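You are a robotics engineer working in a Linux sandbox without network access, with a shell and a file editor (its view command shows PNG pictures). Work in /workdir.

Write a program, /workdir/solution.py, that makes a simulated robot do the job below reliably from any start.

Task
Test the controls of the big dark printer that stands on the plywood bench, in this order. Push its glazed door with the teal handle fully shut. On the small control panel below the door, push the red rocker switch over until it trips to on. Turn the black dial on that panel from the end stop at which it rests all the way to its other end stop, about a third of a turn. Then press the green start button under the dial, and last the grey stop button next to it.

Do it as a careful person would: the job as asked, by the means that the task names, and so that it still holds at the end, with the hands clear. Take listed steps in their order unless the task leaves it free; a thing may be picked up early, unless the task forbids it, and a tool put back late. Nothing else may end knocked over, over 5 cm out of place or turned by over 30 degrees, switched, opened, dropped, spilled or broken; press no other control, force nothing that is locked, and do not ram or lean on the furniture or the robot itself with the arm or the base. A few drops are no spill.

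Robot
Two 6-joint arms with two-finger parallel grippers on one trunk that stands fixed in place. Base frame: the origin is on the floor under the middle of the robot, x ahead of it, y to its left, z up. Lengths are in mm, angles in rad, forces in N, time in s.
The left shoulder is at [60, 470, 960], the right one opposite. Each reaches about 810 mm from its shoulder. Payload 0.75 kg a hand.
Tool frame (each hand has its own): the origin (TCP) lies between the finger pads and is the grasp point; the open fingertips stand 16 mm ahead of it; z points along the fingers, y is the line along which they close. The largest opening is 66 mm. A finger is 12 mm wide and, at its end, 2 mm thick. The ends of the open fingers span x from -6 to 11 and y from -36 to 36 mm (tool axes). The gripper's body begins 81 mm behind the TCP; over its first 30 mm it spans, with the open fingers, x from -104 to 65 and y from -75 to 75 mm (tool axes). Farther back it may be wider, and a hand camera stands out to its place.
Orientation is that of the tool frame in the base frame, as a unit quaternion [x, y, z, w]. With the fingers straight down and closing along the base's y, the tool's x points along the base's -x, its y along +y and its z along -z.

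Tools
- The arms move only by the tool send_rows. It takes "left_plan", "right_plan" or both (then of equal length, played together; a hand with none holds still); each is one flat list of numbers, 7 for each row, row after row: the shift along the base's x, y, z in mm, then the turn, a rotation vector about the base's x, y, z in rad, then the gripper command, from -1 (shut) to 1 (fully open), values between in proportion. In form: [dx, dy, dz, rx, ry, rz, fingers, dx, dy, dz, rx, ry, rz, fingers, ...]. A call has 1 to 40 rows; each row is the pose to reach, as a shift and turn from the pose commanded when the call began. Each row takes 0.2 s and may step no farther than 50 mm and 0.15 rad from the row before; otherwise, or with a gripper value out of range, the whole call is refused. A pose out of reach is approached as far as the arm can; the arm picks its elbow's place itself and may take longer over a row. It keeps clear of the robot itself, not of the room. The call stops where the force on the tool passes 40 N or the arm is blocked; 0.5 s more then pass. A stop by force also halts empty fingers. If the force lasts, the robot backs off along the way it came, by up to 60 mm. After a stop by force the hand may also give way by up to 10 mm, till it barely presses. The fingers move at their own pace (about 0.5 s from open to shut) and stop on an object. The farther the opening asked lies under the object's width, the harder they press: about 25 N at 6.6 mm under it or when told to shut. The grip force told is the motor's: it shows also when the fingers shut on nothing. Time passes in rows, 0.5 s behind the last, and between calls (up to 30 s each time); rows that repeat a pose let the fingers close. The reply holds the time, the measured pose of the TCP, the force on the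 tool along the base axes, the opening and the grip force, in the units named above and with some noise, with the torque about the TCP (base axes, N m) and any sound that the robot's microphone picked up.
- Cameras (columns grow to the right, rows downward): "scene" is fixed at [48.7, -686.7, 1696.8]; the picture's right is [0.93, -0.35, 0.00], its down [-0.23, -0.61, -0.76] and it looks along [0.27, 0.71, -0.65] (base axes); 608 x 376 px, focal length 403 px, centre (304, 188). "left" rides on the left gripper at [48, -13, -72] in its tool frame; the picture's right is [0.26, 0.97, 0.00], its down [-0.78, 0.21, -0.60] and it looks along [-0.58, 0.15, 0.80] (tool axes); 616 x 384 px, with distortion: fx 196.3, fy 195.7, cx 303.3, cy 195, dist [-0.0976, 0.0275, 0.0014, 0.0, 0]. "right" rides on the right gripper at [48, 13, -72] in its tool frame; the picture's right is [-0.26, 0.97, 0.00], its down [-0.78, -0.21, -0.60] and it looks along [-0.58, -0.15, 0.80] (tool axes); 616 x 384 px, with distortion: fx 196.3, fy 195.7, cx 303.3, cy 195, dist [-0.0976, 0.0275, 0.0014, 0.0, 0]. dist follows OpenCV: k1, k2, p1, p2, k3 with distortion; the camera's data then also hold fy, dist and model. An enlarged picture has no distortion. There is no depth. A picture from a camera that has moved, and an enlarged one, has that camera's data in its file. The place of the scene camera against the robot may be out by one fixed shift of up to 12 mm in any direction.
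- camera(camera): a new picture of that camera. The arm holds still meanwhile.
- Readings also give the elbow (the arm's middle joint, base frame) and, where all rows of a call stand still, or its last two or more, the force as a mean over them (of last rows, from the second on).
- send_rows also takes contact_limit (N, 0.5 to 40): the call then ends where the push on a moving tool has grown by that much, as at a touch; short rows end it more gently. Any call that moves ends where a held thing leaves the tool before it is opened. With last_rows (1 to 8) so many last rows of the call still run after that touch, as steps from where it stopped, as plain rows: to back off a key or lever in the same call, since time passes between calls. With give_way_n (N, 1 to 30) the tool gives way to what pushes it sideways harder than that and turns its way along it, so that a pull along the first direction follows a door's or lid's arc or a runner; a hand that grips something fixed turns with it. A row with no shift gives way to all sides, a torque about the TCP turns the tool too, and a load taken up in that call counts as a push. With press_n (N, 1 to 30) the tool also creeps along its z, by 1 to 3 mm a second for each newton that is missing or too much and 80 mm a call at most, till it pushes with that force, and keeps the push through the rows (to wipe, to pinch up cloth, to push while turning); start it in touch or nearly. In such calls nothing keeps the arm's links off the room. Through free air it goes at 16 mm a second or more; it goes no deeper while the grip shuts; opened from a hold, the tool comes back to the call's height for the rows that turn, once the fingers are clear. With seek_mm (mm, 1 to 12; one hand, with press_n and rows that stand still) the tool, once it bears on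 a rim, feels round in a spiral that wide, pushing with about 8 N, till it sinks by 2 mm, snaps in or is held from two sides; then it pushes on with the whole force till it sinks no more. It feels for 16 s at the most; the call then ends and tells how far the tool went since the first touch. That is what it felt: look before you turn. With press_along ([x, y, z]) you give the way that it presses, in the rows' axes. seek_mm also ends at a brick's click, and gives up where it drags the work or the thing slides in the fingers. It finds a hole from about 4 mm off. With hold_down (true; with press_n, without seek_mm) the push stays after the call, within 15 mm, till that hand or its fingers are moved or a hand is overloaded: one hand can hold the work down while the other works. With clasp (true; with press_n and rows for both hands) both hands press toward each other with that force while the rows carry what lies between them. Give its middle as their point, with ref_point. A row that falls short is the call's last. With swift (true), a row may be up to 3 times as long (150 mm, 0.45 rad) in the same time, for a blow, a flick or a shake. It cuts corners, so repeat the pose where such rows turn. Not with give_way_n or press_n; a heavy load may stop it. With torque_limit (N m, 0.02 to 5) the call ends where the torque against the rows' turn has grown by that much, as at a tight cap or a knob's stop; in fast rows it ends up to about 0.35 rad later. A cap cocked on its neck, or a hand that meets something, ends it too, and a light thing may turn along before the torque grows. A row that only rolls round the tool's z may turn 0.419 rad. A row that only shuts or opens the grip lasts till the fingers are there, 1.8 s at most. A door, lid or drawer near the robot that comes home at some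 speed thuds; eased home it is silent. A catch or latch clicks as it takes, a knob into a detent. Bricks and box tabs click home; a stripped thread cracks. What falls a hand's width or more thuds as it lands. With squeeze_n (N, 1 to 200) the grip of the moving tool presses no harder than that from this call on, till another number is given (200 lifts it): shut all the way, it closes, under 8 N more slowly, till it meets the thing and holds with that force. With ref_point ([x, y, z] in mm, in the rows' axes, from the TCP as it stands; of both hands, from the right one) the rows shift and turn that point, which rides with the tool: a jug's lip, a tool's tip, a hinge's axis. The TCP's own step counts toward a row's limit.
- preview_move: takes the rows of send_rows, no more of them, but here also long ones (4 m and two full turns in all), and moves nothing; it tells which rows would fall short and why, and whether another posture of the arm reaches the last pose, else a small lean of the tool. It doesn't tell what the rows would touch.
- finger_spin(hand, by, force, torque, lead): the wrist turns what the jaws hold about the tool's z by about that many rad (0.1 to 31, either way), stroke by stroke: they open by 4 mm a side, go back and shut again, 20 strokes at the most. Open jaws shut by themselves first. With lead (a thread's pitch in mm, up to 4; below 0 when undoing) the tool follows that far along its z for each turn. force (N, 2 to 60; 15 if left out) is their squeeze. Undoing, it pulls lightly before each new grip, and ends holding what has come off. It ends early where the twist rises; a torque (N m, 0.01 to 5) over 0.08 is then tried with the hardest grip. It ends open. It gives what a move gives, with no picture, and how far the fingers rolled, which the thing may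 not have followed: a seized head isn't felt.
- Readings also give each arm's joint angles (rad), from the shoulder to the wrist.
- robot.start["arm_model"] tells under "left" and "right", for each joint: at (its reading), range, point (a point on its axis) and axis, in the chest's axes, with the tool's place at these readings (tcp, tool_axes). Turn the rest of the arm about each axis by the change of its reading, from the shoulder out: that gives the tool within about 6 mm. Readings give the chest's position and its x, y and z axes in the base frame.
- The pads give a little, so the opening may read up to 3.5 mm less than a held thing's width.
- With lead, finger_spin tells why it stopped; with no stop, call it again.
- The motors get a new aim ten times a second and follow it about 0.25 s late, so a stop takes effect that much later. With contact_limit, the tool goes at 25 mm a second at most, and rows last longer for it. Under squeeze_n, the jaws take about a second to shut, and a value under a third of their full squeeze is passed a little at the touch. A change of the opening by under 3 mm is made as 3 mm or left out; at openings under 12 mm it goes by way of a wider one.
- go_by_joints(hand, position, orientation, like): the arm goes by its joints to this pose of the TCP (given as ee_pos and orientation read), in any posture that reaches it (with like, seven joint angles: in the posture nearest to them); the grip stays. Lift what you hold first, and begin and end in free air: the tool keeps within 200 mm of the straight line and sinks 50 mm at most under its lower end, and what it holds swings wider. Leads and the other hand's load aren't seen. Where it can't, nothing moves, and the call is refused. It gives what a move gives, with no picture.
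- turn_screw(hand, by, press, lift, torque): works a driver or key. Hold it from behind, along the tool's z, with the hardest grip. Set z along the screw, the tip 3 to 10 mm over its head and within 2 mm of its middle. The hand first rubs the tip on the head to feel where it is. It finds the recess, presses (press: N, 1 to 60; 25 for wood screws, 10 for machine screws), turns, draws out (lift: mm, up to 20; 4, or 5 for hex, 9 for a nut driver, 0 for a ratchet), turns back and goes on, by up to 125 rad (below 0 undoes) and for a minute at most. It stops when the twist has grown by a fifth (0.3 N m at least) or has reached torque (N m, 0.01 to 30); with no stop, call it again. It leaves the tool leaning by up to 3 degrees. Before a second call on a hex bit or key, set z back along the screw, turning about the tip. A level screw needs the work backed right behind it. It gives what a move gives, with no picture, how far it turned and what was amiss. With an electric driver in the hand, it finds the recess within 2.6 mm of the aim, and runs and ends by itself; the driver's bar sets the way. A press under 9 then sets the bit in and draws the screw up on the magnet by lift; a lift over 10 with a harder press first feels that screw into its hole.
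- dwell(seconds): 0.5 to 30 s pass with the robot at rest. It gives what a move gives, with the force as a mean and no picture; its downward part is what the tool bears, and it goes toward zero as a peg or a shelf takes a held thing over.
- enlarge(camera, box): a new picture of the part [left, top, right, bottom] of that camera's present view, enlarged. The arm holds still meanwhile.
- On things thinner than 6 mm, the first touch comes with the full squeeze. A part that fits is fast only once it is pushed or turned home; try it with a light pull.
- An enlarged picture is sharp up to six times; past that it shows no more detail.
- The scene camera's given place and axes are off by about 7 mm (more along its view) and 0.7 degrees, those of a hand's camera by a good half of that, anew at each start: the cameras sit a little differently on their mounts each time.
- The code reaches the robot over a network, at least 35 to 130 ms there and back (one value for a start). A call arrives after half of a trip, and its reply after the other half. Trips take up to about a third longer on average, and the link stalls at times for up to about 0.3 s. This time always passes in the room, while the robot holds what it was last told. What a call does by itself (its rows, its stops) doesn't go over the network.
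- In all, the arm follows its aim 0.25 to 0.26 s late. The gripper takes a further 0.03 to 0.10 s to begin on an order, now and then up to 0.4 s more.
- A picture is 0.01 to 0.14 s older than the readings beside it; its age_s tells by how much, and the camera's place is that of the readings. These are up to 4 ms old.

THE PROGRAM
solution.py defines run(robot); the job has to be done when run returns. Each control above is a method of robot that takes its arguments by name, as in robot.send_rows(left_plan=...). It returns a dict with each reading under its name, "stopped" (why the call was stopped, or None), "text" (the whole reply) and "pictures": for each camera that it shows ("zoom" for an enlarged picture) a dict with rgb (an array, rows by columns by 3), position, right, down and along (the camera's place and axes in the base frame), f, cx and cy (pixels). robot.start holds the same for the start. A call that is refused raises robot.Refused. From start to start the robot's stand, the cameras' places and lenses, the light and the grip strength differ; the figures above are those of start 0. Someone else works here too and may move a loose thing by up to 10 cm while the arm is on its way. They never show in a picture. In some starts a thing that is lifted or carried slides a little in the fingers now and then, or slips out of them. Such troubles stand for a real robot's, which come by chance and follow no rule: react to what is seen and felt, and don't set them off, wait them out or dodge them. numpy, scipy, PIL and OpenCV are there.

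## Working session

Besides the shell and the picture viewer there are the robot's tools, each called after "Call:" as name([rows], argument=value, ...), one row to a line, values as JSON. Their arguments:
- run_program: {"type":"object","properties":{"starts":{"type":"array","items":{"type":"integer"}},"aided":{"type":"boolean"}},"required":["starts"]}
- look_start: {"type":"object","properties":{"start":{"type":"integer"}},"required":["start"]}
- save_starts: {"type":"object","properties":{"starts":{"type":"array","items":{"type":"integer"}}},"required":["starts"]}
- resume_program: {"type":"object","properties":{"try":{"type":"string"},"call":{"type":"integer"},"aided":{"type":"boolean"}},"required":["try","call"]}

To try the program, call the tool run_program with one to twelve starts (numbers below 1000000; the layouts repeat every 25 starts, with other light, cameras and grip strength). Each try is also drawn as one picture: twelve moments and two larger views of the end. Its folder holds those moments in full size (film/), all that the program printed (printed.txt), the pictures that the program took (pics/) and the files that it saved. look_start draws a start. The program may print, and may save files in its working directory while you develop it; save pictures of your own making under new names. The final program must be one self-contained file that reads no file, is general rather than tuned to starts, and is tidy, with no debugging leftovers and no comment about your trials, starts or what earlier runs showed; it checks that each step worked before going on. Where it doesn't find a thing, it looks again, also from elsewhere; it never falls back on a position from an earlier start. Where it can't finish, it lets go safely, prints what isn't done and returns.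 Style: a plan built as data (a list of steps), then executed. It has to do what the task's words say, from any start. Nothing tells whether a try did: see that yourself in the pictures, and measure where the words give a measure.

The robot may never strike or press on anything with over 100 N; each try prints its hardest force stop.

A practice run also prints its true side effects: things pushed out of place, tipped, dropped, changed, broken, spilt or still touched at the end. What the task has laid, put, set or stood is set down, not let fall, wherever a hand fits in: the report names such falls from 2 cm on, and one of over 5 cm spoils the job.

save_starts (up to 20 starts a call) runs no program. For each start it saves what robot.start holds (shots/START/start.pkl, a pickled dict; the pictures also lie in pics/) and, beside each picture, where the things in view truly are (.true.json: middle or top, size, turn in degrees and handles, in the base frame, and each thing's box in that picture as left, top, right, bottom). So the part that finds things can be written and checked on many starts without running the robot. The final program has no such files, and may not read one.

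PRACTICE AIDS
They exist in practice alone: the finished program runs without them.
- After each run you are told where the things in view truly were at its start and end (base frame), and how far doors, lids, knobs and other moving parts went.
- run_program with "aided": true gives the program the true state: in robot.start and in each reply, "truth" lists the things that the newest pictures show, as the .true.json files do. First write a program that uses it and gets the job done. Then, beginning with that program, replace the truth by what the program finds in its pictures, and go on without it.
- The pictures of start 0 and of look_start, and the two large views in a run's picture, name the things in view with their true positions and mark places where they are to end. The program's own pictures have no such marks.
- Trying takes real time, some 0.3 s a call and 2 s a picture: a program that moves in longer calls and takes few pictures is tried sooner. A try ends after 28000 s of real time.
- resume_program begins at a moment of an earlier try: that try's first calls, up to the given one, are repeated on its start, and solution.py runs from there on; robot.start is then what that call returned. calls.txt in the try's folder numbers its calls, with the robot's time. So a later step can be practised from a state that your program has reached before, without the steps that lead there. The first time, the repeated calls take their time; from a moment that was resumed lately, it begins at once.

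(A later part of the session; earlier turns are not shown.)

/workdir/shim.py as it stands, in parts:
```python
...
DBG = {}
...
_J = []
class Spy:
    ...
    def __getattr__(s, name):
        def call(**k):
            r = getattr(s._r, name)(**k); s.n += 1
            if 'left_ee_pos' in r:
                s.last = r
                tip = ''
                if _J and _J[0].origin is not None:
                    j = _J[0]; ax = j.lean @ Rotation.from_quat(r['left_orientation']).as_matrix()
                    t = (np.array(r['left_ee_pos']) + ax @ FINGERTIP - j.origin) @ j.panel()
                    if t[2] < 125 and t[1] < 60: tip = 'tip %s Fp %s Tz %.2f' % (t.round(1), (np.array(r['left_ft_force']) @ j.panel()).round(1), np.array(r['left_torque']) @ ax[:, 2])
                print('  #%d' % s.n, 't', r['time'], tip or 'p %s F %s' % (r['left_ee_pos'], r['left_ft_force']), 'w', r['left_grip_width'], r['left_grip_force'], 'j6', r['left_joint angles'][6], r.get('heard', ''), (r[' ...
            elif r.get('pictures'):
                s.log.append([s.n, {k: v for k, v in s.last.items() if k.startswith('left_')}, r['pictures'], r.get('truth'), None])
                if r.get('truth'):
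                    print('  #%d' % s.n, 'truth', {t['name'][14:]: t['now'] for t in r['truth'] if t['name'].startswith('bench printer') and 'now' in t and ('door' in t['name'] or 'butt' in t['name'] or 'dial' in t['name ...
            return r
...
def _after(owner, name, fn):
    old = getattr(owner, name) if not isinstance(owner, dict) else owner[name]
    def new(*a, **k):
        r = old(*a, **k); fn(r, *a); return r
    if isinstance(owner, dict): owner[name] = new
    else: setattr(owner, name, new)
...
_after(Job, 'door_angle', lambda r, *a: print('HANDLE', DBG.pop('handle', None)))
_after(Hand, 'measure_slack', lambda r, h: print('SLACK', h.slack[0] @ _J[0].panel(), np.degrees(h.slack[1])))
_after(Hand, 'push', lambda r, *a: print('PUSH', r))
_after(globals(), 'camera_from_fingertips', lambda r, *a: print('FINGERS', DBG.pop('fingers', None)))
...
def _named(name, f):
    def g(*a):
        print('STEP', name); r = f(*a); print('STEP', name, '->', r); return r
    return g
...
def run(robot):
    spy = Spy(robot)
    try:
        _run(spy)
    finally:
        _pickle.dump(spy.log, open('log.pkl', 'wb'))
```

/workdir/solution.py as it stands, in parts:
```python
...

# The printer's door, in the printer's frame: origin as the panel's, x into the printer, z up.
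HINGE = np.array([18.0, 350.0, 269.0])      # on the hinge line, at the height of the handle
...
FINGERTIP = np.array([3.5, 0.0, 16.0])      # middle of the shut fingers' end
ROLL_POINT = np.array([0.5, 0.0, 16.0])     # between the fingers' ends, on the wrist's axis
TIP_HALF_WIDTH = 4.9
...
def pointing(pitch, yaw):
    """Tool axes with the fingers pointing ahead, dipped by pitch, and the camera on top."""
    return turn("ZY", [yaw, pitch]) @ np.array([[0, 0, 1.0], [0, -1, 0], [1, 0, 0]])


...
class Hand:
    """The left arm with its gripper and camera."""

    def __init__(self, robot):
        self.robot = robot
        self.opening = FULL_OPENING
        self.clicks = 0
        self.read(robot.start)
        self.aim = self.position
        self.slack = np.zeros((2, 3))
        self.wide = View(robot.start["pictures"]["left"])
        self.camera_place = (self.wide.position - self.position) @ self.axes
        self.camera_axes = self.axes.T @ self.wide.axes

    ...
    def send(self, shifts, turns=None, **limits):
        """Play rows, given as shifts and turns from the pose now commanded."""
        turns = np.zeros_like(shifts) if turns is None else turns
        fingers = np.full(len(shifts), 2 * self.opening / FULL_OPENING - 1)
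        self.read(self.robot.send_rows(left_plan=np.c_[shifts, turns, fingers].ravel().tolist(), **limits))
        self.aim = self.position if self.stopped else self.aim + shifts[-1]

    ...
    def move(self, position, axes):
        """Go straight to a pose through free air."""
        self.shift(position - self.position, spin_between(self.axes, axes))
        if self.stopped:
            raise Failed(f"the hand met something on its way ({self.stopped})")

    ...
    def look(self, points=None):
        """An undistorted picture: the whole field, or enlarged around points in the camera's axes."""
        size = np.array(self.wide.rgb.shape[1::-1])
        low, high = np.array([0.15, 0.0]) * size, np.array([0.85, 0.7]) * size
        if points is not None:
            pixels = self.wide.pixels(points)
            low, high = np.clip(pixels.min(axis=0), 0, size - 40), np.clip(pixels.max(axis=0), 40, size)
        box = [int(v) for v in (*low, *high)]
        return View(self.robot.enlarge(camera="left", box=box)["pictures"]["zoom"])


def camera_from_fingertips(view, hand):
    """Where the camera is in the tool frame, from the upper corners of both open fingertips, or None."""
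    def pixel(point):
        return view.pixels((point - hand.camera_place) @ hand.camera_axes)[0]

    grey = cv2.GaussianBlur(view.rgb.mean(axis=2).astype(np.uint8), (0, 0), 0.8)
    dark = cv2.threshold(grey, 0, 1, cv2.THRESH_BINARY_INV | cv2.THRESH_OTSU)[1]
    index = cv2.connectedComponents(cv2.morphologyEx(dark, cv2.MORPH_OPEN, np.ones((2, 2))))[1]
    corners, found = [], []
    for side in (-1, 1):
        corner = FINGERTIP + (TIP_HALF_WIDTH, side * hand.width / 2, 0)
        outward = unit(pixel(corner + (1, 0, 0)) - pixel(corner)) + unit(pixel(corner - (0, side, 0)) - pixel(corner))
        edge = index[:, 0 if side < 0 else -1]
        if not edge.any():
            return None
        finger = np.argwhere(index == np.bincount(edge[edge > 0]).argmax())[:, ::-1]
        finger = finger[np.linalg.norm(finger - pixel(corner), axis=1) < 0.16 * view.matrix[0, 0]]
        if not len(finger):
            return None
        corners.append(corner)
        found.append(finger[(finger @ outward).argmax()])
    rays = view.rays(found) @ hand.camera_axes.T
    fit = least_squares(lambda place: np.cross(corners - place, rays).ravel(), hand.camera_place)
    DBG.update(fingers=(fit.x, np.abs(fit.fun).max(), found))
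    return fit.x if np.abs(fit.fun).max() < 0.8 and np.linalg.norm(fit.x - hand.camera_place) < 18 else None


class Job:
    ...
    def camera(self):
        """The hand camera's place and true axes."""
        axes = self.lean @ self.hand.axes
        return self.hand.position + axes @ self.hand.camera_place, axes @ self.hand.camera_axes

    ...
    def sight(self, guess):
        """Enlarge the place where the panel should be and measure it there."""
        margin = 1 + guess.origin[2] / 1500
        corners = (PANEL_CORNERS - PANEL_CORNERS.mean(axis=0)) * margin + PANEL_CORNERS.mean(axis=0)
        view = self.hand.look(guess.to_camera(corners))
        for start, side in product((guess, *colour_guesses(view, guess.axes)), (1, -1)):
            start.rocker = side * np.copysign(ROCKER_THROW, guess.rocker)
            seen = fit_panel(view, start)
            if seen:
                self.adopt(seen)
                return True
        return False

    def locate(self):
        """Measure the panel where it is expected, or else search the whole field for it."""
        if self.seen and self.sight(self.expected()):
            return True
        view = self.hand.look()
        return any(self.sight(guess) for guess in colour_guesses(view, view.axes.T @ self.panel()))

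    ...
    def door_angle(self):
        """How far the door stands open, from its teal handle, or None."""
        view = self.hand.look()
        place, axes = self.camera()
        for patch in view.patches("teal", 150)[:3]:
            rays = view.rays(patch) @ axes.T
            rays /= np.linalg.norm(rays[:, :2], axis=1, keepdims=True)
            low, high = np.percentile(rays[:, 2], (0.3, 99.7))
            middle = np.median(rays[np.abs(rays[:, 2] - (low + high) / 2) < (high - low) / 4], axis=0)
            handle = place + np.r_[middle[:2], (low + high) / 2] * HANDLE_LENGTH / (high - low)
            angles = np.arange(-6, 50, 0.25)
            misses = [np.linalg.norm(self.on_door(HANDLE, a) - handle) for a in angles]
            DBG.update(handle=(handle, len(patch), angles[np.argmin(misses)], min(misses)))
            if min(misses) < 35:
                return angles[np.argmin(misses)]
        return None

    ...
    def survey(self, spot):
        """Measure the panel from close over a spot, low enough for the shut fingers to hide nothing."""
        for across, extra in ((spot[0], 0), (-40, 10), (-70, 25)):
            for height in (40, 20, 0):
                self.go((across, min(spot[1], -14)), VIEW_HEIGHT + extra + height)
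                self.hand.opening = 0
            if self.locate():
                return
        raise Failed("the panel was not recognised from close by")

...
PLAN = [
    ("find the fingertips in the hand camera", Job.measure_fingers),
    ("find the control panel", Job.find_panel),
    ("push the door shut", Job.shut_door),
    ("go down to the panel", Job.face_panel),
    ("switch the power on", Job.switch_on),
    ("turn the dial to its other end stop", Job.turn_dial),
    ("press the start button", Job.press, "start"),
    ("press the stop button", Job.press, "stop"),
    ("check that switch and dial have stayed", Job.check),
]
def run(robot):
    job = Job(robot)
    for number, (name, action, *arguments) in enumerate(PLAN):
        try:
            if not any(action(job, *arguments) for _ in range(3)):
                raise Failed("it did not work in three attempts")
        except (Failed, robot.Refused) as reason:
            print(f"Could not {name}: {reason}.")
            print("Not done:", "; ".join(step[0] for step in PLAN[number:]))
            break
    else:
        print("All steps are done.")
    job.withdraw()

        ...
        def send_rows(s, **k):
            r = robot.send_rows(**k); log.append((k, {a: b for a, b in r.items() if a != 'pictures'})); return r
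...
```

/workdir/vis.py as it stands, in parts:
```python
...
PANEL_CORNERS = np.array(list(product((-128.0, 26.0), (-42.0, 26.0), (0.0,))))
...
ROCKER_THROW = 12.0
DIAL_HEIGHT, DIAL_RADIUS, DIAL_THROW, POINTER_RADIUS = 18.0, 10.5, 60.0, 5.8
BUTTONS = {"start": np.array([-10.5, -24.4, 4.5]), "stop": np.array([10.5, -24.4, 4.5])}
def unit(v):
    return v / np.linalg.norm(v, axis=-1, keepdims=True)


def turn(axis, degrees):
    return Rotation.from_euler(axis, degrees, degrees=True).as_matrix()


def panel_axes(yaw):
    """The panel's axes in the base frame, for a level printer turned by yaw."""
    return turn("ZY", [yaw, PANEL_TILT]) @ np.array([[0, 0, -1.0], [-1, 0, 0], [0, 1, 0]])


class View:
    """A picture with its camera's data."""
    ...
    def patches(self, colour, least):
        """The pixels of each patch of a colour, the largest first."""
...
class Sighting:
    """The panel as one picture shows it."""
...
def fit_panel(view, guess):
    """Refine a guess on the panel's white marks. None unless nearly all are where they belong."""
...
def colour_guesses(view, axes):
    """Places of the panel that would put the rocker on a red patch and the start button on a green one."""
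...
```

View /workdir/v/f.png

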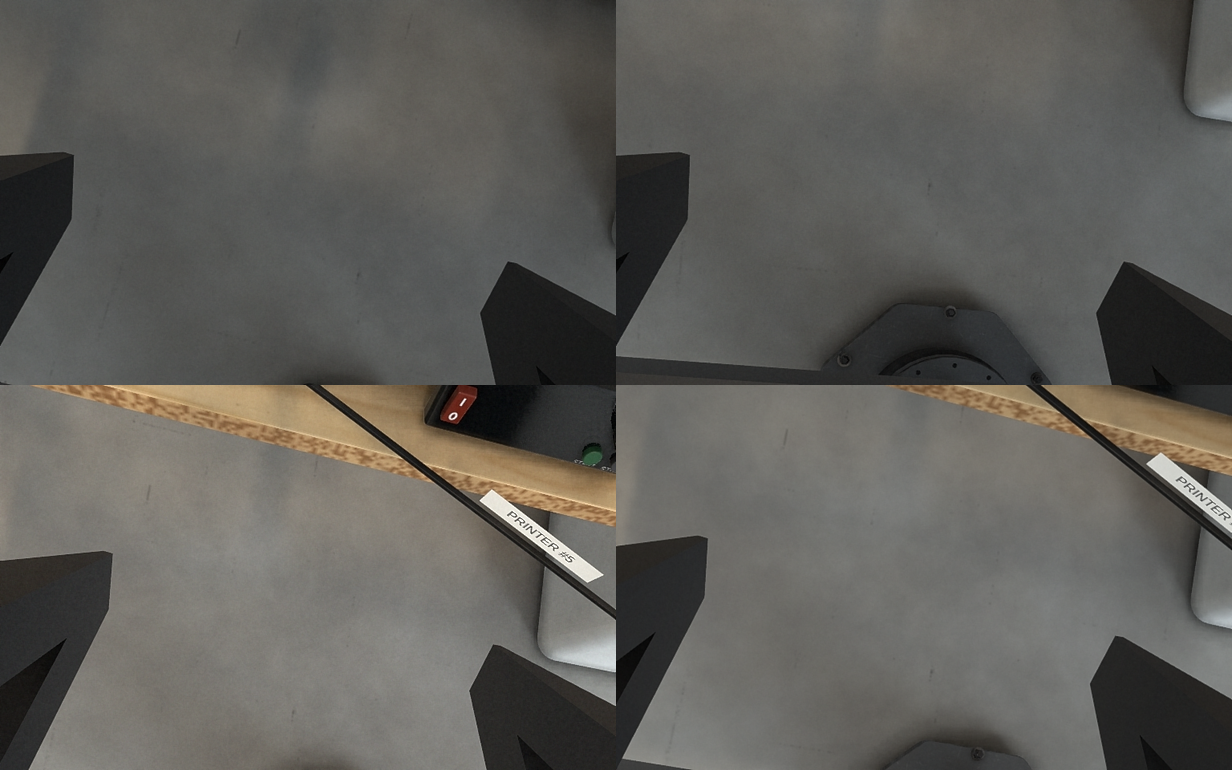

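```bash
cd /workdir && cat > mot.py <<'E'


# The printer's door, in the printer's frame: origin as the panel's, x into the printer, z up.
HINGE = np.array([18.0, 350.0, 269.0])      # on the hinge line, at the height of the handle
HANDLE = np.array([-25.0, -405.5, 0.0])     # middle of the handle's bar from there, door shut
HANDLE_LENGTH = 122.0
PUSH_SPOT = np.array([0.0, -355.0, 0.0])    # on the pane beside the handle

# The left hand, in its tool frame.
FINGERTIP = np.array([3.5, 0.0, 16.0])      # middle of the shut fingers' end
ROLL_POINT = np.array([0.5, 0.0, 16.0])     # between the fingers' ends, on the wrist's axis
TIP_HALF_WIDTH = 4.9
FULL_OPENING = 66.0
FACING = np.array([[0, 1, 0], [1, 0, 0], [0, 0, -1.0]])     # tool axes square to the panel, in its frame

# Poses near the robot, clear of the door's swing. Views are position, pitch and yaw.
STAGING = np.array([180.0, 330.0, 1170.0])
FLOOR_VIEWS = [((230, 290, 1070), 48, 0), ((220, 230, 1070), 55, -10),
               ((230, 330, 1070), 55, 10), ((220, 160, 1070), 62, -10)]
PANEL_VIEWS = [((215, 170, 1040), 25, -5), ((215, 90, 1040), 25, -10), ((215, 270, 1040), 25, 0)]
SLAB_X, SLAB_Z = 350.0, 990.0   # the hand clears the robot's own slab ahead of this x or over this z

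# Where the fingertips go, in the panel's frame.
ROCKER_SPOT = np.array([-112.0, -1.5, 10.5])    # on its I half
DIAL_SPOT = np.array([0.0, 0.0, 8.0])           # round the dial, higher than the buttons
VIEW_LEVEL = -16.0                              # from here down the shut fingers hide no mark
TRAVEL_HEIGHT = 80.0
DIAL_OPENING = 35.0
OVERTURN = 20.0                                 # makes up for the pads' slip on the dial

ATTEMPTS = 3


class Failed(Exception):
    """An attempt at a step went wrong."""


def pointing(pitch, yaw):
    """Tool axes with the fingers pointing ahead, dipped by pitch, and the camera on top."""
    return turn("ZY", [yaw, pitch]) @ np.array([[0, 0, 1.0], [0, -1, 0], [1, 0, 0]])


def spun(spin, axes):
    return Rotation.from_rotvec(spin).as_matrix() @ axes


def spin_between(start, end):
    return Rotation.from_matrix(end @ start.T).as_rotvec()


class Hand:
    """The left arm with its gripper and camera.

    The joints' friction makes the tool trail its command: by lag when it goes forward,
    and by lag + slack when it goes back. Each is a shift and a turn.
    """

    def __init__(self, robot):
        self.robot = robot
        self.opening = FULL_OPENING
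        self.clicks = 0
        self.read(robot.start)
        self.aim, self.aim_axes = self.position, self.axes
        self.lag, self.slack = np.zeros((2, 3)), np.zeros((2, 3))
        self.wide = View(robot.start["pictures"]["left"])
        self.camera_place = (self.wide.position - self.position) @ self.axes
        self.camera_axes = self.axes.T @ self.wide.axes

    def read(self, reply):
        self.position = np.array(reply["left_ee_pos"])
        self.axes = Rotation.from_quat(reply["left_orientation"]).as_matrix()
        self.force = np.array(reply["left_ft_force"])
        self.width = reply["left_grip_width"]
        self.stopped = reply["stopped"]
        self.clicks += "click" in str(reply.get("heard", ""))

    def send(self, shifts, spins, **limits):
        """Play rows, given as shifts and turns from the pose now commanded."""
        fingers = np.full(len(shifts), 2 * self.opening / FULL_OPENING - 1)
        self.read(self.robot.send_rows(left_plan=np.c_[shifts, spins, fingers].ravel().tolist(), **limits))
        if self.stopped:
            self.aim, self.aim_axes = self.position, self.axes
        else:
            self.aim, self.aim_axes = self.aim + shifts[-1], spun(spins[-1], self.aim_axes)

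    def shift(self, shift, spin=(0, 0, 0), stride=20.0, swing=0.1, **limits):
        rows = max(np.linalg.norm(shift) / stride, np.linalg.norm(spin) / swing, 1)
        rows = min(int(np.ceil(rows)), 39)
        parts = np.minimum(np.arange(1, rows + 2) / rows, 1)
        self.send(np.outer(parts, shift), np.outer(parts, spin), **limits)

    def move(self, position, axes, slack=0.0):
        """Go straight to a pose through free air, allowing for this share of the slack."""
        shift, spin = self.lag + slack * self.slack
        self.shift(position + shift - self.aim, spin_between(self.aim_axes, spun(spin, axes)))
        if self.stopped:
            raise Failed(f"the hand met something on its way ({self.stopped})")

    def trail(self):
        return np.array([self.aim - self.position, spin_between(self.axes, self.aim_axes)])

    def advance(self, position, axes):
        """Move forward to a pose and learn the lag from how far it was missed."""
        self.move(position, axes)
        self.lag += 0.7 * (self.trail() - self.lag)

    def retreat(self, distance):
        """Take up the slack, which ends any push, and draw the fingers straight back."""
        position, axes = self.position, self.axes
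        self.move(position, axes, slack=1)
        self.move(position - distance * axes[:, 2], axes, slack=1)

    def grip(self, opening):
        self.opening = opening
        self.send(np.zeros((4, 3)), np.zeros((4, 3)))

    def push(self, step, steps, clicks):
        """Press on in small steps till the count of clicks has grown, then press home."""
        for _ in range(steps):
            if self.clicks > clicks or self.stopped:
                break
            # Close under the force stop, much of which is friction, one longer stroke has to do it.
            self.shift(step * (5 if np.linalg.norm(self.force) > 36 else 1))
        for _ in range(3):
            if self.stopped or np.linalg.norm(self.force) > 34:
                break
            self.shift(step)
        return self.clicks > clicks

    def look(self, points=None):
        """An undistorted picture: the whole field, or enlarged around points in the camera's axes."""
        size = np.array(self.wide.rgb.shape[1::-1])
        low, high = np.array([0.15, 0.0]) * size, np.array([0.85, 0.7]) * size
        if points is not None:
            pixels = self.wide.pixels(points)
            low, high = np.clip(pixels.min(axis=0), 0, size - 40), np.clip(pixels.max(axis=0), 40, size)
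        box = [int(v) for v in (*low, *high)]
        return View(self.robot.enlarge(camera="left", box=box)["pictures"]["zoom"])

    def to_camera(self, points):
        return (points - self.camera_place) @ self.camera_axes


def camera_from_fingertips(view, hand):
    """Where the camera is in the tool frame, from the upper corners of both open fingertips, or None."""
    grey = cv2.GaussianBlur(view.rgb.mean(axis=2).astype(np.uint8), (0, 0), 0.8)
    grid = np.dstack(np.indices(grey.shape)[::-1])
    corners, found = [], []
    for side in (-1, 1):
        corner = FINGERTIP + (TIP_HALF_WIDTH, side * hand.width / 2, 0)
        middle, over, inside = view.pixels(hand.to_camera(corner + [(0, 0, 0), (1, 0, 0), (0, -side, 0)]))
        near = np.linalg.norm(grid - middle, axis=2) < 0.17 * view.matrix[0, 0]
        level = cv2.threshold(grey[near], 0, 1, cv2.THRESH_OTSU)[0]
        dark = cv2.morphologyEx(np.uint8(near & (grey <= level)), cv2.MORPH_OPEN, np.ones((3, 3)))
        if not dark.any():
            return None
        index = cv2.connectedComponents(dark)[1]
        finger = grid[index == np.bincount(index[index > 0]).argmax()]
        corners.append(corner)
        found.append(finger[(finger @ (unit(over - middle) + unit(inside - middle))).argmax()])
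    rays = view.rays(found) @ hand.camera_axes.T
    fit = least_squares(lambda place: np.cross(corners - place, rays).ravel(), hand.camera_place)
    DBG.update(fingers=(fit.x, np.abs(fit.fun).max(), found))
    return fit.x if np.abs(fit.fun).max() < 0.8 and np.linalg.norm(fit.x - hand.camera_place) < 18 else None


class Job:
    """What is known of the printer, and the steps. Each step raises Failed unless it worked."""

    def __init__(self, robot):
        self.hand = Hand(robot)
        self.seen = None        # latest sighting of the panel
        self.yaw = 0.0          # of the printer
        self.origin = None      # of the panel, where the arm's readings put it
        self.lean = np.eye(3)   # turns the tool's axes as read into its true axes
        self.track = []         # the TCP at each close look: as seen, as read
        self.dial_stop = None   # the end stop to which the dial is to go

    def panel(self):
        return panel_axes(self.yaw)

    def camera(self):
        """The hand camera's place and true axes."""
        axes = self.lean @ self.hand.axes
        return self.hand.position + axes @ self.hand.camera_place, axes @ self.hand.camera_axes

    def expected(self):
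        place, axes = self.camera()
        return Sighting((self.origin - place) @ axes, axes.T @ self.panel(), self.seen.rocker, self.seen.dial)

    def adopt(self, seen):
        """Tie the panel to the arm's readings. Close looks give its yaw from the way the hand has gone."""
        hand = self.hand
        self.seen = seen
        in_tool = hand.camera_axes @ seen.axes
        tcp = -(hand.camera_place + hand.camera_axes @ seen.origin) @ in_tool
        right = hand.axes @ in_tool[:, 0]
        self.yaw = np.degrees(np.arctan2(right[0], -right[1]))
        if tcp[2] < 2 * TRAVEL_HEIGHT:
            self.track.append((panel_axes(0) @ tcp, hand.position))
            true, read = ((p - p.mean(axis=0))[:, :2] @ (1, 1j) for p in map(np.array, zip(*self.track)))
            self.yaw = np.degrees(np.angle(np.vdot(true, read) + 200 * np.exp(1j * np.radians(self.yaw))))
        self.lean = self.panel() @ (hand.axes @ in_tool).T
        self.origin = hand.position - self.panel() @ tcp

    def sight(self, guess):
        """Enlarge the place where the panel should be and measure it there."""
        middle = PANEL_CORNERS.mean(axis=0)
        view = self.hand.look(guess.to_camera(middle + (PANEL_CORNERS - middle) * (1 + guess.origin[2] / 1500)))
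        for start, side in product((guess, *colour_guesses(view, guess.axes)), (1, -1)):
            start.rocker = side * np.copysign(ROCKER_THROW, guess.rocker)
            seen = fit_panel(view, start)
            if seen:
                self.adopt(seen)
                return True
        return False

    def locate(self):
        """Measure the panel where it is expected, or else search the whole field for it."""
        if self.seen and self.sight(self.expected()):
            return True
        view = self.hand.look()
        return any(self.sight(guess) for guess in colour_guesses(view, view.axes.T @ self.panel()))

    def on_door(self, point, angle):
        return self.origin + turn("z", self.yaw) @ (HINGE + turn("z", -angle) @ point)

    def door_angle(self):
        """How far the door stands open, from its teal handle, or None."""
        view = self.hand.look()
        place, axes = self.camera()
        for patch in view.patches("teal", 150)[:3]:
            rays = view.rays(patch) @ axes.T
            rays /= np.linalg.norm(rays[:, :2], axis=1, keepdims=True)
            low, high = np.percentile(rays[:, 2], (0.3, 99.7))
            middle = np.median(rays[np.abs(rays[:, 2] - (low + high) / 2) < (high - low) / 4], axis=0)
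            handle = place + np.r_[middle[:2], (low + high) / 2] * HANDLE_LENGTH / (high - low)
            angles = np.arange(-6, 50, 0.25)
            misses = [np.linalg.norm(self.on_door(HANDLE, a) - handle) for a in angles]
            DBG.update(handle=(handle, len(patch), angles[np.argmin(misses)], min(misses)))
            if min(misses) < 35:
                return angles[np.argmin(misses)]
        return None

    def over(self, spot, height, roll=0.0, point=FINGERTIP):
        """The pose that puts a point of the hand at this height over a spot of the panel."""
        axes = self.panel() @ FACING @ turn("z", roll)
        return self.origin + self.panel() @ (*spot[:2], height) - axes @ point, self.lean.T @ axes

    def survey(self, across):
        """Measure the panel from close by, if possible at this place across it."""
        for spot in ((across, VIEW_LEVEL), (-40, VIEW_LEVEL), (-75, VIEW_LEVEL - 8)):
            self.hand.move(*self.over(spot, TRAVEL_HEIGHT), slack=1)
            self.hand.advance(*self.over(spot, TRAVEL_HEIGHT - 18))
            if self.locate():
                return
        raise Failed("the panel was not recognised from close by")

    def descend(self, spot, gap, roll=0.0, point=FINGERTIP):
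        """Close in on a spot in shrinking steps, till the gap is left."""
        self.hand.move(*self.over(spot, TRAVEL_HEIGHT, roll, point), slack=1)
        for height in (48, 32, 20, 11, 5, 0):
            self.hand.advance(*self.over(spot, spot[2] + gap + height, roll, point))

    def poke(self, spot):
        """Press a spot of the panel with the shut fingers and come away. True if it clicked."""
        self.descend(spot, 4)
        clicked = self.hand.push(-self.panel()[:, 2], 18, self.hand.clicks)
        self.hand.retreat(50)
        return clicked

    def measure_fingers(self):
        hand = self.hand
        hand.move(STAGING, hand.axes)
        hand.move(STAGING, pointing(90, 90))
        around = FINGERTIP + np.array(list(product((-15, 20), (-46, 46), (0,))))
        places = []
        for position, pitch, yaw in FLOOR_VIEWS:
            hand.move(np.array(position), pointing(pitch, yaw))
            place = camera_from_fingertips(hand.look(hand.to_camera(around)), hand)
            if place is not None:
                for other in places:
                    if np.linalg.norm(place - other) < 1.5:
                        hand.camera_place = (place + other) / 2
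                        return
                places.append(place)
        raise Failed("no two pictures agreed on them")

    def find_panel(self):
        for position, pitch, yaw in PANEL_VIEWS:
            self.hand.move(np.array(position), pointing(pitch, yaw))
            if self.locate():
                return
        raise Failed("it is not in view")

    def shut_door(self):
        hand = self.hand
        for aside, yaw in ((130, -15), (180, -25), (90, -5)):
            hand.move(self.on_door(HANDLE, 0) * (0, 1, 1) + (190, aside, 30), pointing(0, yaw))
            angle = self.door_angle()
            if angle is not None:
                break
        else:
            raise Failed("its handle was not found")
        hand.opening = 0
        axes = pointing(10, self.yaw - angle / 2)
        arc = np.array([self.on_door(PUSH_SPOT, a) - axes @ FINGERTIP for a in np.linspace(angle + 9, 4.5, 28)])
        hand.move(arc[0], self.lean.T @ axes)
        clicks = hand.clicks
        hand.send(arc - arc[0], np.zeros_like(arc))
        # Slanting toward the hinge, the arm swings instead of stretching, with far less friction.
        clicked = hand.push(2.5 * turn("z", self.yaw + 30)[:, 0], 34, clicks)
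        hand.retreat(60)
        if not clicked:
            raise Failed("its catch did not click")

    def face_panel(self):
        hand = self.hand
        spot = (0, VIEW_LEVEL)
        position, axes = self.over(spot, TRAVEL_HEIGHT)
        hand.move(position + (0, 0, 170), axes)
        hand.move(position, axes)
        if not self.locate():
            self.survey(-40)
        for height in (65, 52, 40):
            hand.advance(*self.over(spot, height))
        forward = hand.trail()
        hand.move(*self.over(spot, TRAVEL_HEIGHT + 5))
        hand.slack = hand.trail() - forward

    def switch_on(self):
        self.survey(ROCKER_SPOT[0])
        self.poke(ROCKER_SPOT)
        self.survey(DIAL_SPOT[0])
        if self.seen.rocker < ROCKER_THROW / 3:
            raise Failed("the rocker has not tripped")

    def turn_dial(self):
        hand = self.hand
        self.dial_stop = self.dial_stop or -np.copysign(DIAL_THROW, self.seen.dial)
        sweep = self.dial_stop - self.seen.dial + np.copysign(OVERTURN, self.dial_stop)
        hand.opening = DIAL_OPENING
        self.descend(DIAL_SPOT, 0, -sweep / 2, ROLL_POINT)
        hand.move(hand.position, hand.axes, slack=0.5)
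        hand.grip(0)
        if abs(hand.width - 2 * DIAL_RADIUS) < 4:
            hand.shift((0, 0, 0), hand.axes[:, 2] * np.radians(sweep), swing=0.065, torque_limit=0.3)
        hand.grip(DIAL_OPENING)
        hand.retreat(50)
        hand.opening = 0
        self.survey(DIAL_SPOT[0])
        if abs(self.seen.dial - self.dial_stop) > 3:
            raise Failed("its pointer is short of the end stop")

    def press(self, button):
        self.survey(BUTTONS[button][0])
        if not self.poke(BUTTONS[button]):
            raise Failed("it did not click")

    def check(self):
        self.survey(DIAL_SPOT[0])
        if self.seen.rocker < ROCKER_THROW / 3 or abs(self.seen.dial - self.dial_stop) > 4:
            raise Failed("one of them has moved")

    def let_go(self):
        """Come free of the printer, as far as the robot's slab allows."""
        hand = self.hand
        if hand.opening == 0 and hand.width > DIAL_RADIUS:
            hand.grip(DIAL_OPENING)
        if hand.position[0] > SLAB_X:
            hand.retreat(min(hand.position[0] - SLAB_X, 60))

    def withdraw(self):
        hand = self.hand
        self.let_go()
        x, y, z = hand.position
        hand.move(np.array([x, y, max(z, SLAB_Z)]), hand.axes)
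        hand.move(np.array([min(x, 260), y, max(z, SLAB_Z)]), hand.axes)


PLAN = [
    ("find the fingertips in the hand camera", Job.measure_fingers),
    ("find the control panel", Job.find_panel),
    ("push the door shut", Job.shut_door),
    ("go down to the panel", Job.face_panel),
    ("switch the power on", Job.switch_on),
    ("turn the dial to its other end stop", Job.turn_dial),
    ("press the start button", Job.press, "start"),
    ("press the stop button", Job.press, "stop"),
    ("check that switch and dial have stayed", Job.check),
    ("take the hand away", Job.withdraw),
]


def tried(name, action, *arguments):
    """Make one attempt at an action. True if it worked."""
    try:
        action(*arguments)
    except Failed as reason:
        print(f"Could not {name}: {reason}.")
        return False
    return True


def run(robot):
    job = Job(robot)
    for number, (name, action, *arguments) in enumerate(PLAN):
        for _ in range(ATTEMPTS):
            if tried(name, action, job, *arguments):
                break
            tried("let go", job.let_go)
        else:
            tried("take the hand away", job.withdraw)
            print("Not done:", "; ".join(step[0] for step in PLAN[number:]))
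            return
    print("All steps are done.")
E
python - <<'E'
s=open('shim.py').read()
s=s.replace("_after(Hand, 'measure_slack', lambda r, h: print('SLACK', h.slack[0] @ _J[0].panel(), np.degrees(h.slack[1])))\n","")
s=s.replace("print('STEP', name); r = f(*a); print('STEP', name, '->', r); return r","print('STEP', name); r = f(*a); h = a[0].hand; print('STEP done; lag', h.lag[0] @ a[0].panel(), np.degrees(h.lag[1]), 'slack', h.slack[0] @ a[0].panel(), np.degrees(h.slack[1])); return r")
s=s.replace("'tip %s Fp %s Tz %.2f' % (t.round(1),","'x %.0f tip %s Fp %s Tz %.2f' % (r['left_ee_pos'][0], t.round(1),")
s=s.replace("""    finally:
        _pickle.dump(spy.log, open('log.pkl', 'wb'))""","""    finally:
        _pickle.dump(spy.log, open('log.pkl', 'wb'))
        _out.close(); _print(''.join(l for l in open('debug.txt') if l.startswith(('Could', 'Not done', 'All'))))""")
s=s.replace("_J = []\n","_J = []\n_print = print\n_out = open('debug.txt', 'w')\ndef print(*a): _print(*a, file=_out)\n")
open('shim.py','w').write(s)
E
cat vis.py mot.py shim.py > solution.py && python - <<'E'
import solution as S, pickle, numpy as np, types
for run in ('011_start2','011_start1','010_start35','010_start2'):
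    log=pickle.load(open(f'runs/{run}/log.pkl','rb'))
    st=pickle.load(open(f"shots/{run.split('start')[1]}/start.pkl",'rb'))
    h=S.Hand(types.SimpleNamespace(start=st))
    for e in log[:2 if run=='011_start2' else 1]:
        S.camera_from_fingertips(S.View(e[2]['zoom']),h)
S._out.close(); print(open('debug.txt').read())
E
```

```text
FINGERS (array([ 44.91, -11.66, -65.66]), np.float64(0.007142861889789742), [array([ 73, 155]), array([507, 262])])
FINGERS (array([ 44.91, -11.66, -65.66]), np.float64(0.007142861889789742), [array([ 73, 155]), array([507, 262])])
FINGERS (array([ 49.88, -14.89, -76.55]), np.float64(0.19234711781372482), [array([112, 169]), array([493, 260])])
FINGERS (array([ 50.75, -13.07, -72.29]), np.float64(0.10494405319923317), [array([ 91, 154]), array([499, 251])])
FINGERS (array([ 44.99, -11.69, -65.67]), np.float64(0.015817389304601193), [array([ 74, 134]), array([519, 244])])
```

Call:
run_program(starts=[2,1,0], aided=true)

```text
start 2: the program ran to its end; ended at 179 s after 132 calls; force stops 0; side effects: none; picture: runs/014_start2/film.png
truly, at the start (base frame, mm): bench printer door middle [489.0, 158.0, 1142.0], turned to 25.0 degrees (shut 0.0, open 120.0); bench printer power switch middle [553.0, 116.0, 832.0], turned to -12.0 degrees (shut -12.0, open 12.0); bench printer file dial middle [551.0, 4.0, 846.0], turned to -60.0 degrees (shut -60.0, open 60.0); bench printer start button middle [552.0, 14.0, 820.0], slid to -0.0 (shut 0.0, open 2.0); bench printer stop button middle [552.0, -7.0, 820.0], slid to -0.0 (shut 0.0, open 2.0); lower left cabinet door middle [540.0, -568.0, 1094.0], turned to 0.0 degrees (shut 0.0, open 112.0); printer two door middle [590.0, -541.0, 1095.0], turned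 to 0.0 degrees (shut 0.0, open 88.0)
truly, at the end (base frame, mm): bench printer door middle [580.0, 139.0, 1142.0], turned to -0.0 degrees (shut 0.0, open 120.0); bench printer power switch middle [554.0, 116.0, 834.0], turned to 12.0 degrees (shut -12.0, open 12.0); bench printer file dial middle [551.0, 4.0, 846.0], turned to 60.0 degrees (shut -60.0, open 60.0); bench printer start button middle [552.0, 14.0, 820.0], slid to -0.0 (shut 0.0, open 2.0); bench printer stop button middle [552.0, -7.0, 820.0], slid to -0.0 (shut 0.0, open 2.0); lower left cabinet door middle [540.0, -568.0, 1094.0], turned to 0.0 degrees (shut 0.0, open 112.0); printer two door middle [590.0, -541.0, 1095.0], turned to 0.0 degrees (shut 0.0, open 88.0); memory stick middle [572.0, -46.0, 851.0], turned 90.0 degrees
truly, parts that move: bench printer door turns from 0 (shut) to 120 (open) degrees: 25 at the start, -0 to 25 on the way, -0 at the end; bench printer power switch turns from -12 (shut) to 12 (open) degrees: -12 at the start, -12 to 12 on the way, 12 at the end; bench printer file dial turns from -60 (shut) to 60 (open) degrees: -60 at the start, -60 to 60 on the way, 60 at the end; bench printer start button slides from 0 (shut) to 2 (open) mm: -0 at the start, -0 to 2 on the way, -0 at the end; bench printer stop button slides from 0 (shut) to 2 (open) mm: -0 at the start, -0 to 2 on the way, -0 at the end; lower left cabinet door turns from 0 (shut) to 112 (open) degrees: 0 at the start, 0 to 0 on the way, 0 at the end; printer two door turns from 0 (shut) to 88 (open) degrees: 0 at the start, 0 to 0 on the way, 0 at the end; bench printer print head slides from -280 (shut) to 15 (open) mm: 0 at the start, 0 to 0 on the way, 0 at the end
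All steps are done.

start 1: the program ran to its end; ended at 166 s after 137 calls; force stops 0; side effects: none; picture: runs/014_start1/film.png
truly, at the start (base frame, mm): bench printer door middle [389.0, 208.0, 1142.0], turned to 25.0 degrees (shut 0.0, open 120.0); bench printer power switch middle [453.0, 166.0, 832.0], turned to -12.0 degrees (shut -12.0, open 12.0); bench printer file dial middle [451.0, 54.0, 846.0], turned to -60.0 degrees (shut -60.0, open 60.0); bench printer start button middle [452.0, 64.0, 820.0], slid to -0.0 (shut 0.0, open 2.0); bench printer stop button middle [452.0, 43.0, 820.0], slid to -0.0 (shut 0.0, open 2.0); lower left cabinet door middle [440.0, -518.0, 1094.0], turned to 0.0 degrees (shut 0.0, open 112.0); printer two door middle [490.0, -491.0, 1095.0], turned to 0.0 degrees (shut 0.0, open 88.0); printer two print head middle [635.0, -581.0, 1240.0], slid to 0.0 (shut -216.0, open 26.0); printer two gantry middle [670.0, -486.0, 1220.0], slid to 0.0 (shut -70.0, open 210.0); printer two heated bed middle [675.0, -473.0, 935.0], slid to -0.0 (shut -54.0, open 214.0); bench printer gantry middle [625.0, 193.0, 1297.0], slid to 0.0 (shut -35.0, open 325.0)
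truly, at the end (base frame, mm): bench printer door middle [480.0, 189.0, 1142.0], turned to -0.0 degrees (shut 0.0, open 120.0); bench printer power switch middle [454.0, 166.0, 834.0], turned to 12.0 degrees (shut -12.0, open 12.0); bench printer file dial middle [451.0, 54.0, 846.0], turned to 60.0 degrees (shut -60.0, open 60.0); bench printer start button middle [452.0, 64.0, 820.0], slid to -0.0 (shut 0.0, open 2.0); bench printer stop button middle [452.0, 43.0, 820.0], slid to -0.0 (shut 0.0, open 2.0); lower left cabinet door middle [440.0, -518.0, 1094.0], turned to 0.0 degrees (shut 0.0, open 112.0); printer two door middle [490.0, -491.0, 1095.0], turned to 0.0 degrees (shut 0.0, open 88.0); memory stick middle [473.0, 4.0, 851.0], turned 90.0 degrees; printer two print head middle [635.0, -581.0, 1240.0], slid to 0.0 (shut -216.0, open 26.0); printer two gantry middle [670.0, -486.0, 1220.0], slid to 0.0 (shut -70.0, open 210.0); printer two heated bed middle [675.0, -473.0, 935.0], slid to -0.0 (shut -54.0, open 214.0)
truly, parts that move: bench printer door turns from 0 (shut) to 120 (open) degrees: 25 at the start, 0 to 25 on the way, -0 at the end; bench printer power switch turns from -12 (shut) to 12 (open) degrees: -12 at the start, -12 to 12 on the way, 12 at the end; bench printer file dial turns from -60 (shut) to 60 (open) degrees: -60 at the start, -60 to 60 on the way, 60 at the end; bench printer start button slides from 0 (shut) to 2 (open) mm: -0 at the start, -0 to 2 on the way, -0 at the end; bench printer stop button slides from 0 (shut) to 2 (open) mm: -0 at the start, -0 to 2 on the way, -0 at the end; lower left cabinet door turns from 0 (shut) to 112 (open) degrees: 0 at the start, 0 to 0 on the way, 0 at the end; printer two door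 turns from 0 (shut) to 88 (open) degrees: 0 at the start, 0 to 0 on the way, 0 at the end; printer two print head slides from -216 (shut) to 26 (open) mm: 0 at the start, 0 to 0 on the way, 0 at the end
All steps are done.

start 0: the program ran to its end; ended at 170 s after 134 calls; force stops 0; side effects: none; picture: runs/014_start0/film.png
truly, at the start (base frame, mm): bench printer door middle [439.0, 258.0, 1142.0], turned to 25.0 degrees (shut 0.0, open 120.0); bench printer file dial middle [501.0, 104.0, 846.0], turned to -60.0 degrees (shut -60.0, open 60.0); bench printer start button middle [502.0, 114.0, 820.0], slid to -0.0 (shut 0.0, open 2.0); bench printer stop button middle [502.0, 93.0, 820.0], slid to -0.0 (shut 0.0, open 2.0); lower left cabinet door middle [490.0, -468.0, 1094.0], turned to 0.0 degrees (shut 0.0, open 112.0); printer two door middle [540.0, -441.0, 1095.0], turned to 0.0 degrees (shut 0.0, open 88.0)
truly, at the end (base frame, mm): bench printer door middle [530.0, 239.0, 1142.0], turned to -0.0 degrees (shut 0.0, open 120.0); bench printer power switch middle [504.0, 216.0, 834.0], turned to 12.0 degrees (shut -12.0, open 12.0); bench printer file dial middle [501.0, 104.0, 846.0], turned to 60.0 degrees (shut -60.0, open 60.0); bench printer start button middle [502.0, 114.0, 820.0], slid to -0.0 (shut 0.0, open 2.0); bench printer stop button middle [502.0, 93.0, 820.0], slid to -0.0 (shut 0.0, open 2.0); lower left cabinet door middle [490.0, -468.0, 1094.0], turned to 0.0 degrees (shut 0.0, open 112.0); printer two door middle [540.0, -441.0, 1095.0], turned to 0.0 degrees (shut 0.0, open 88.0); memory stick middle [523.0, 54.0, 851.0], turned 90.0 degrees
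truly, parts that move: bench printer door turns from 0 (shut) to 120 (open) degrees: 25 at the start, 0 to 25 on the way, -0 at the end; bench printer file dial turns from -60 (shut) to 60 (open) degrees: -60 at the start, -60 to 60 on the way, 60 at the end; bench printer start button slides from 0 (shut) to 2 (open) mm: -0 at the start, -0 to 2 on the way, -0 at the end; bench printer stop button slides from 0 (shut) to 2 (open) mm: -0 at the start, -0 to 2 on the way, -0 at the end; lower left cabinet door turns from 0 (shut) to 112 (open) degrees: 0 at the start, 0 to 0 on the way, 0 at the end; printer two door turns from 0 (shut) to 88 (open) degrees: 0 at the start, 0 to 0 on the way, 0 at the end; bench printer power switch turns from -12 (shut) to 12 (open) degrees: -12 at the start, -12 to 12 on the way, 12 at the end; printer two print head slides from -216 (shut) to 26 (open) mm: 0 at the start, 0 to 0 on the way, 0 at the end
All steps are done.
```

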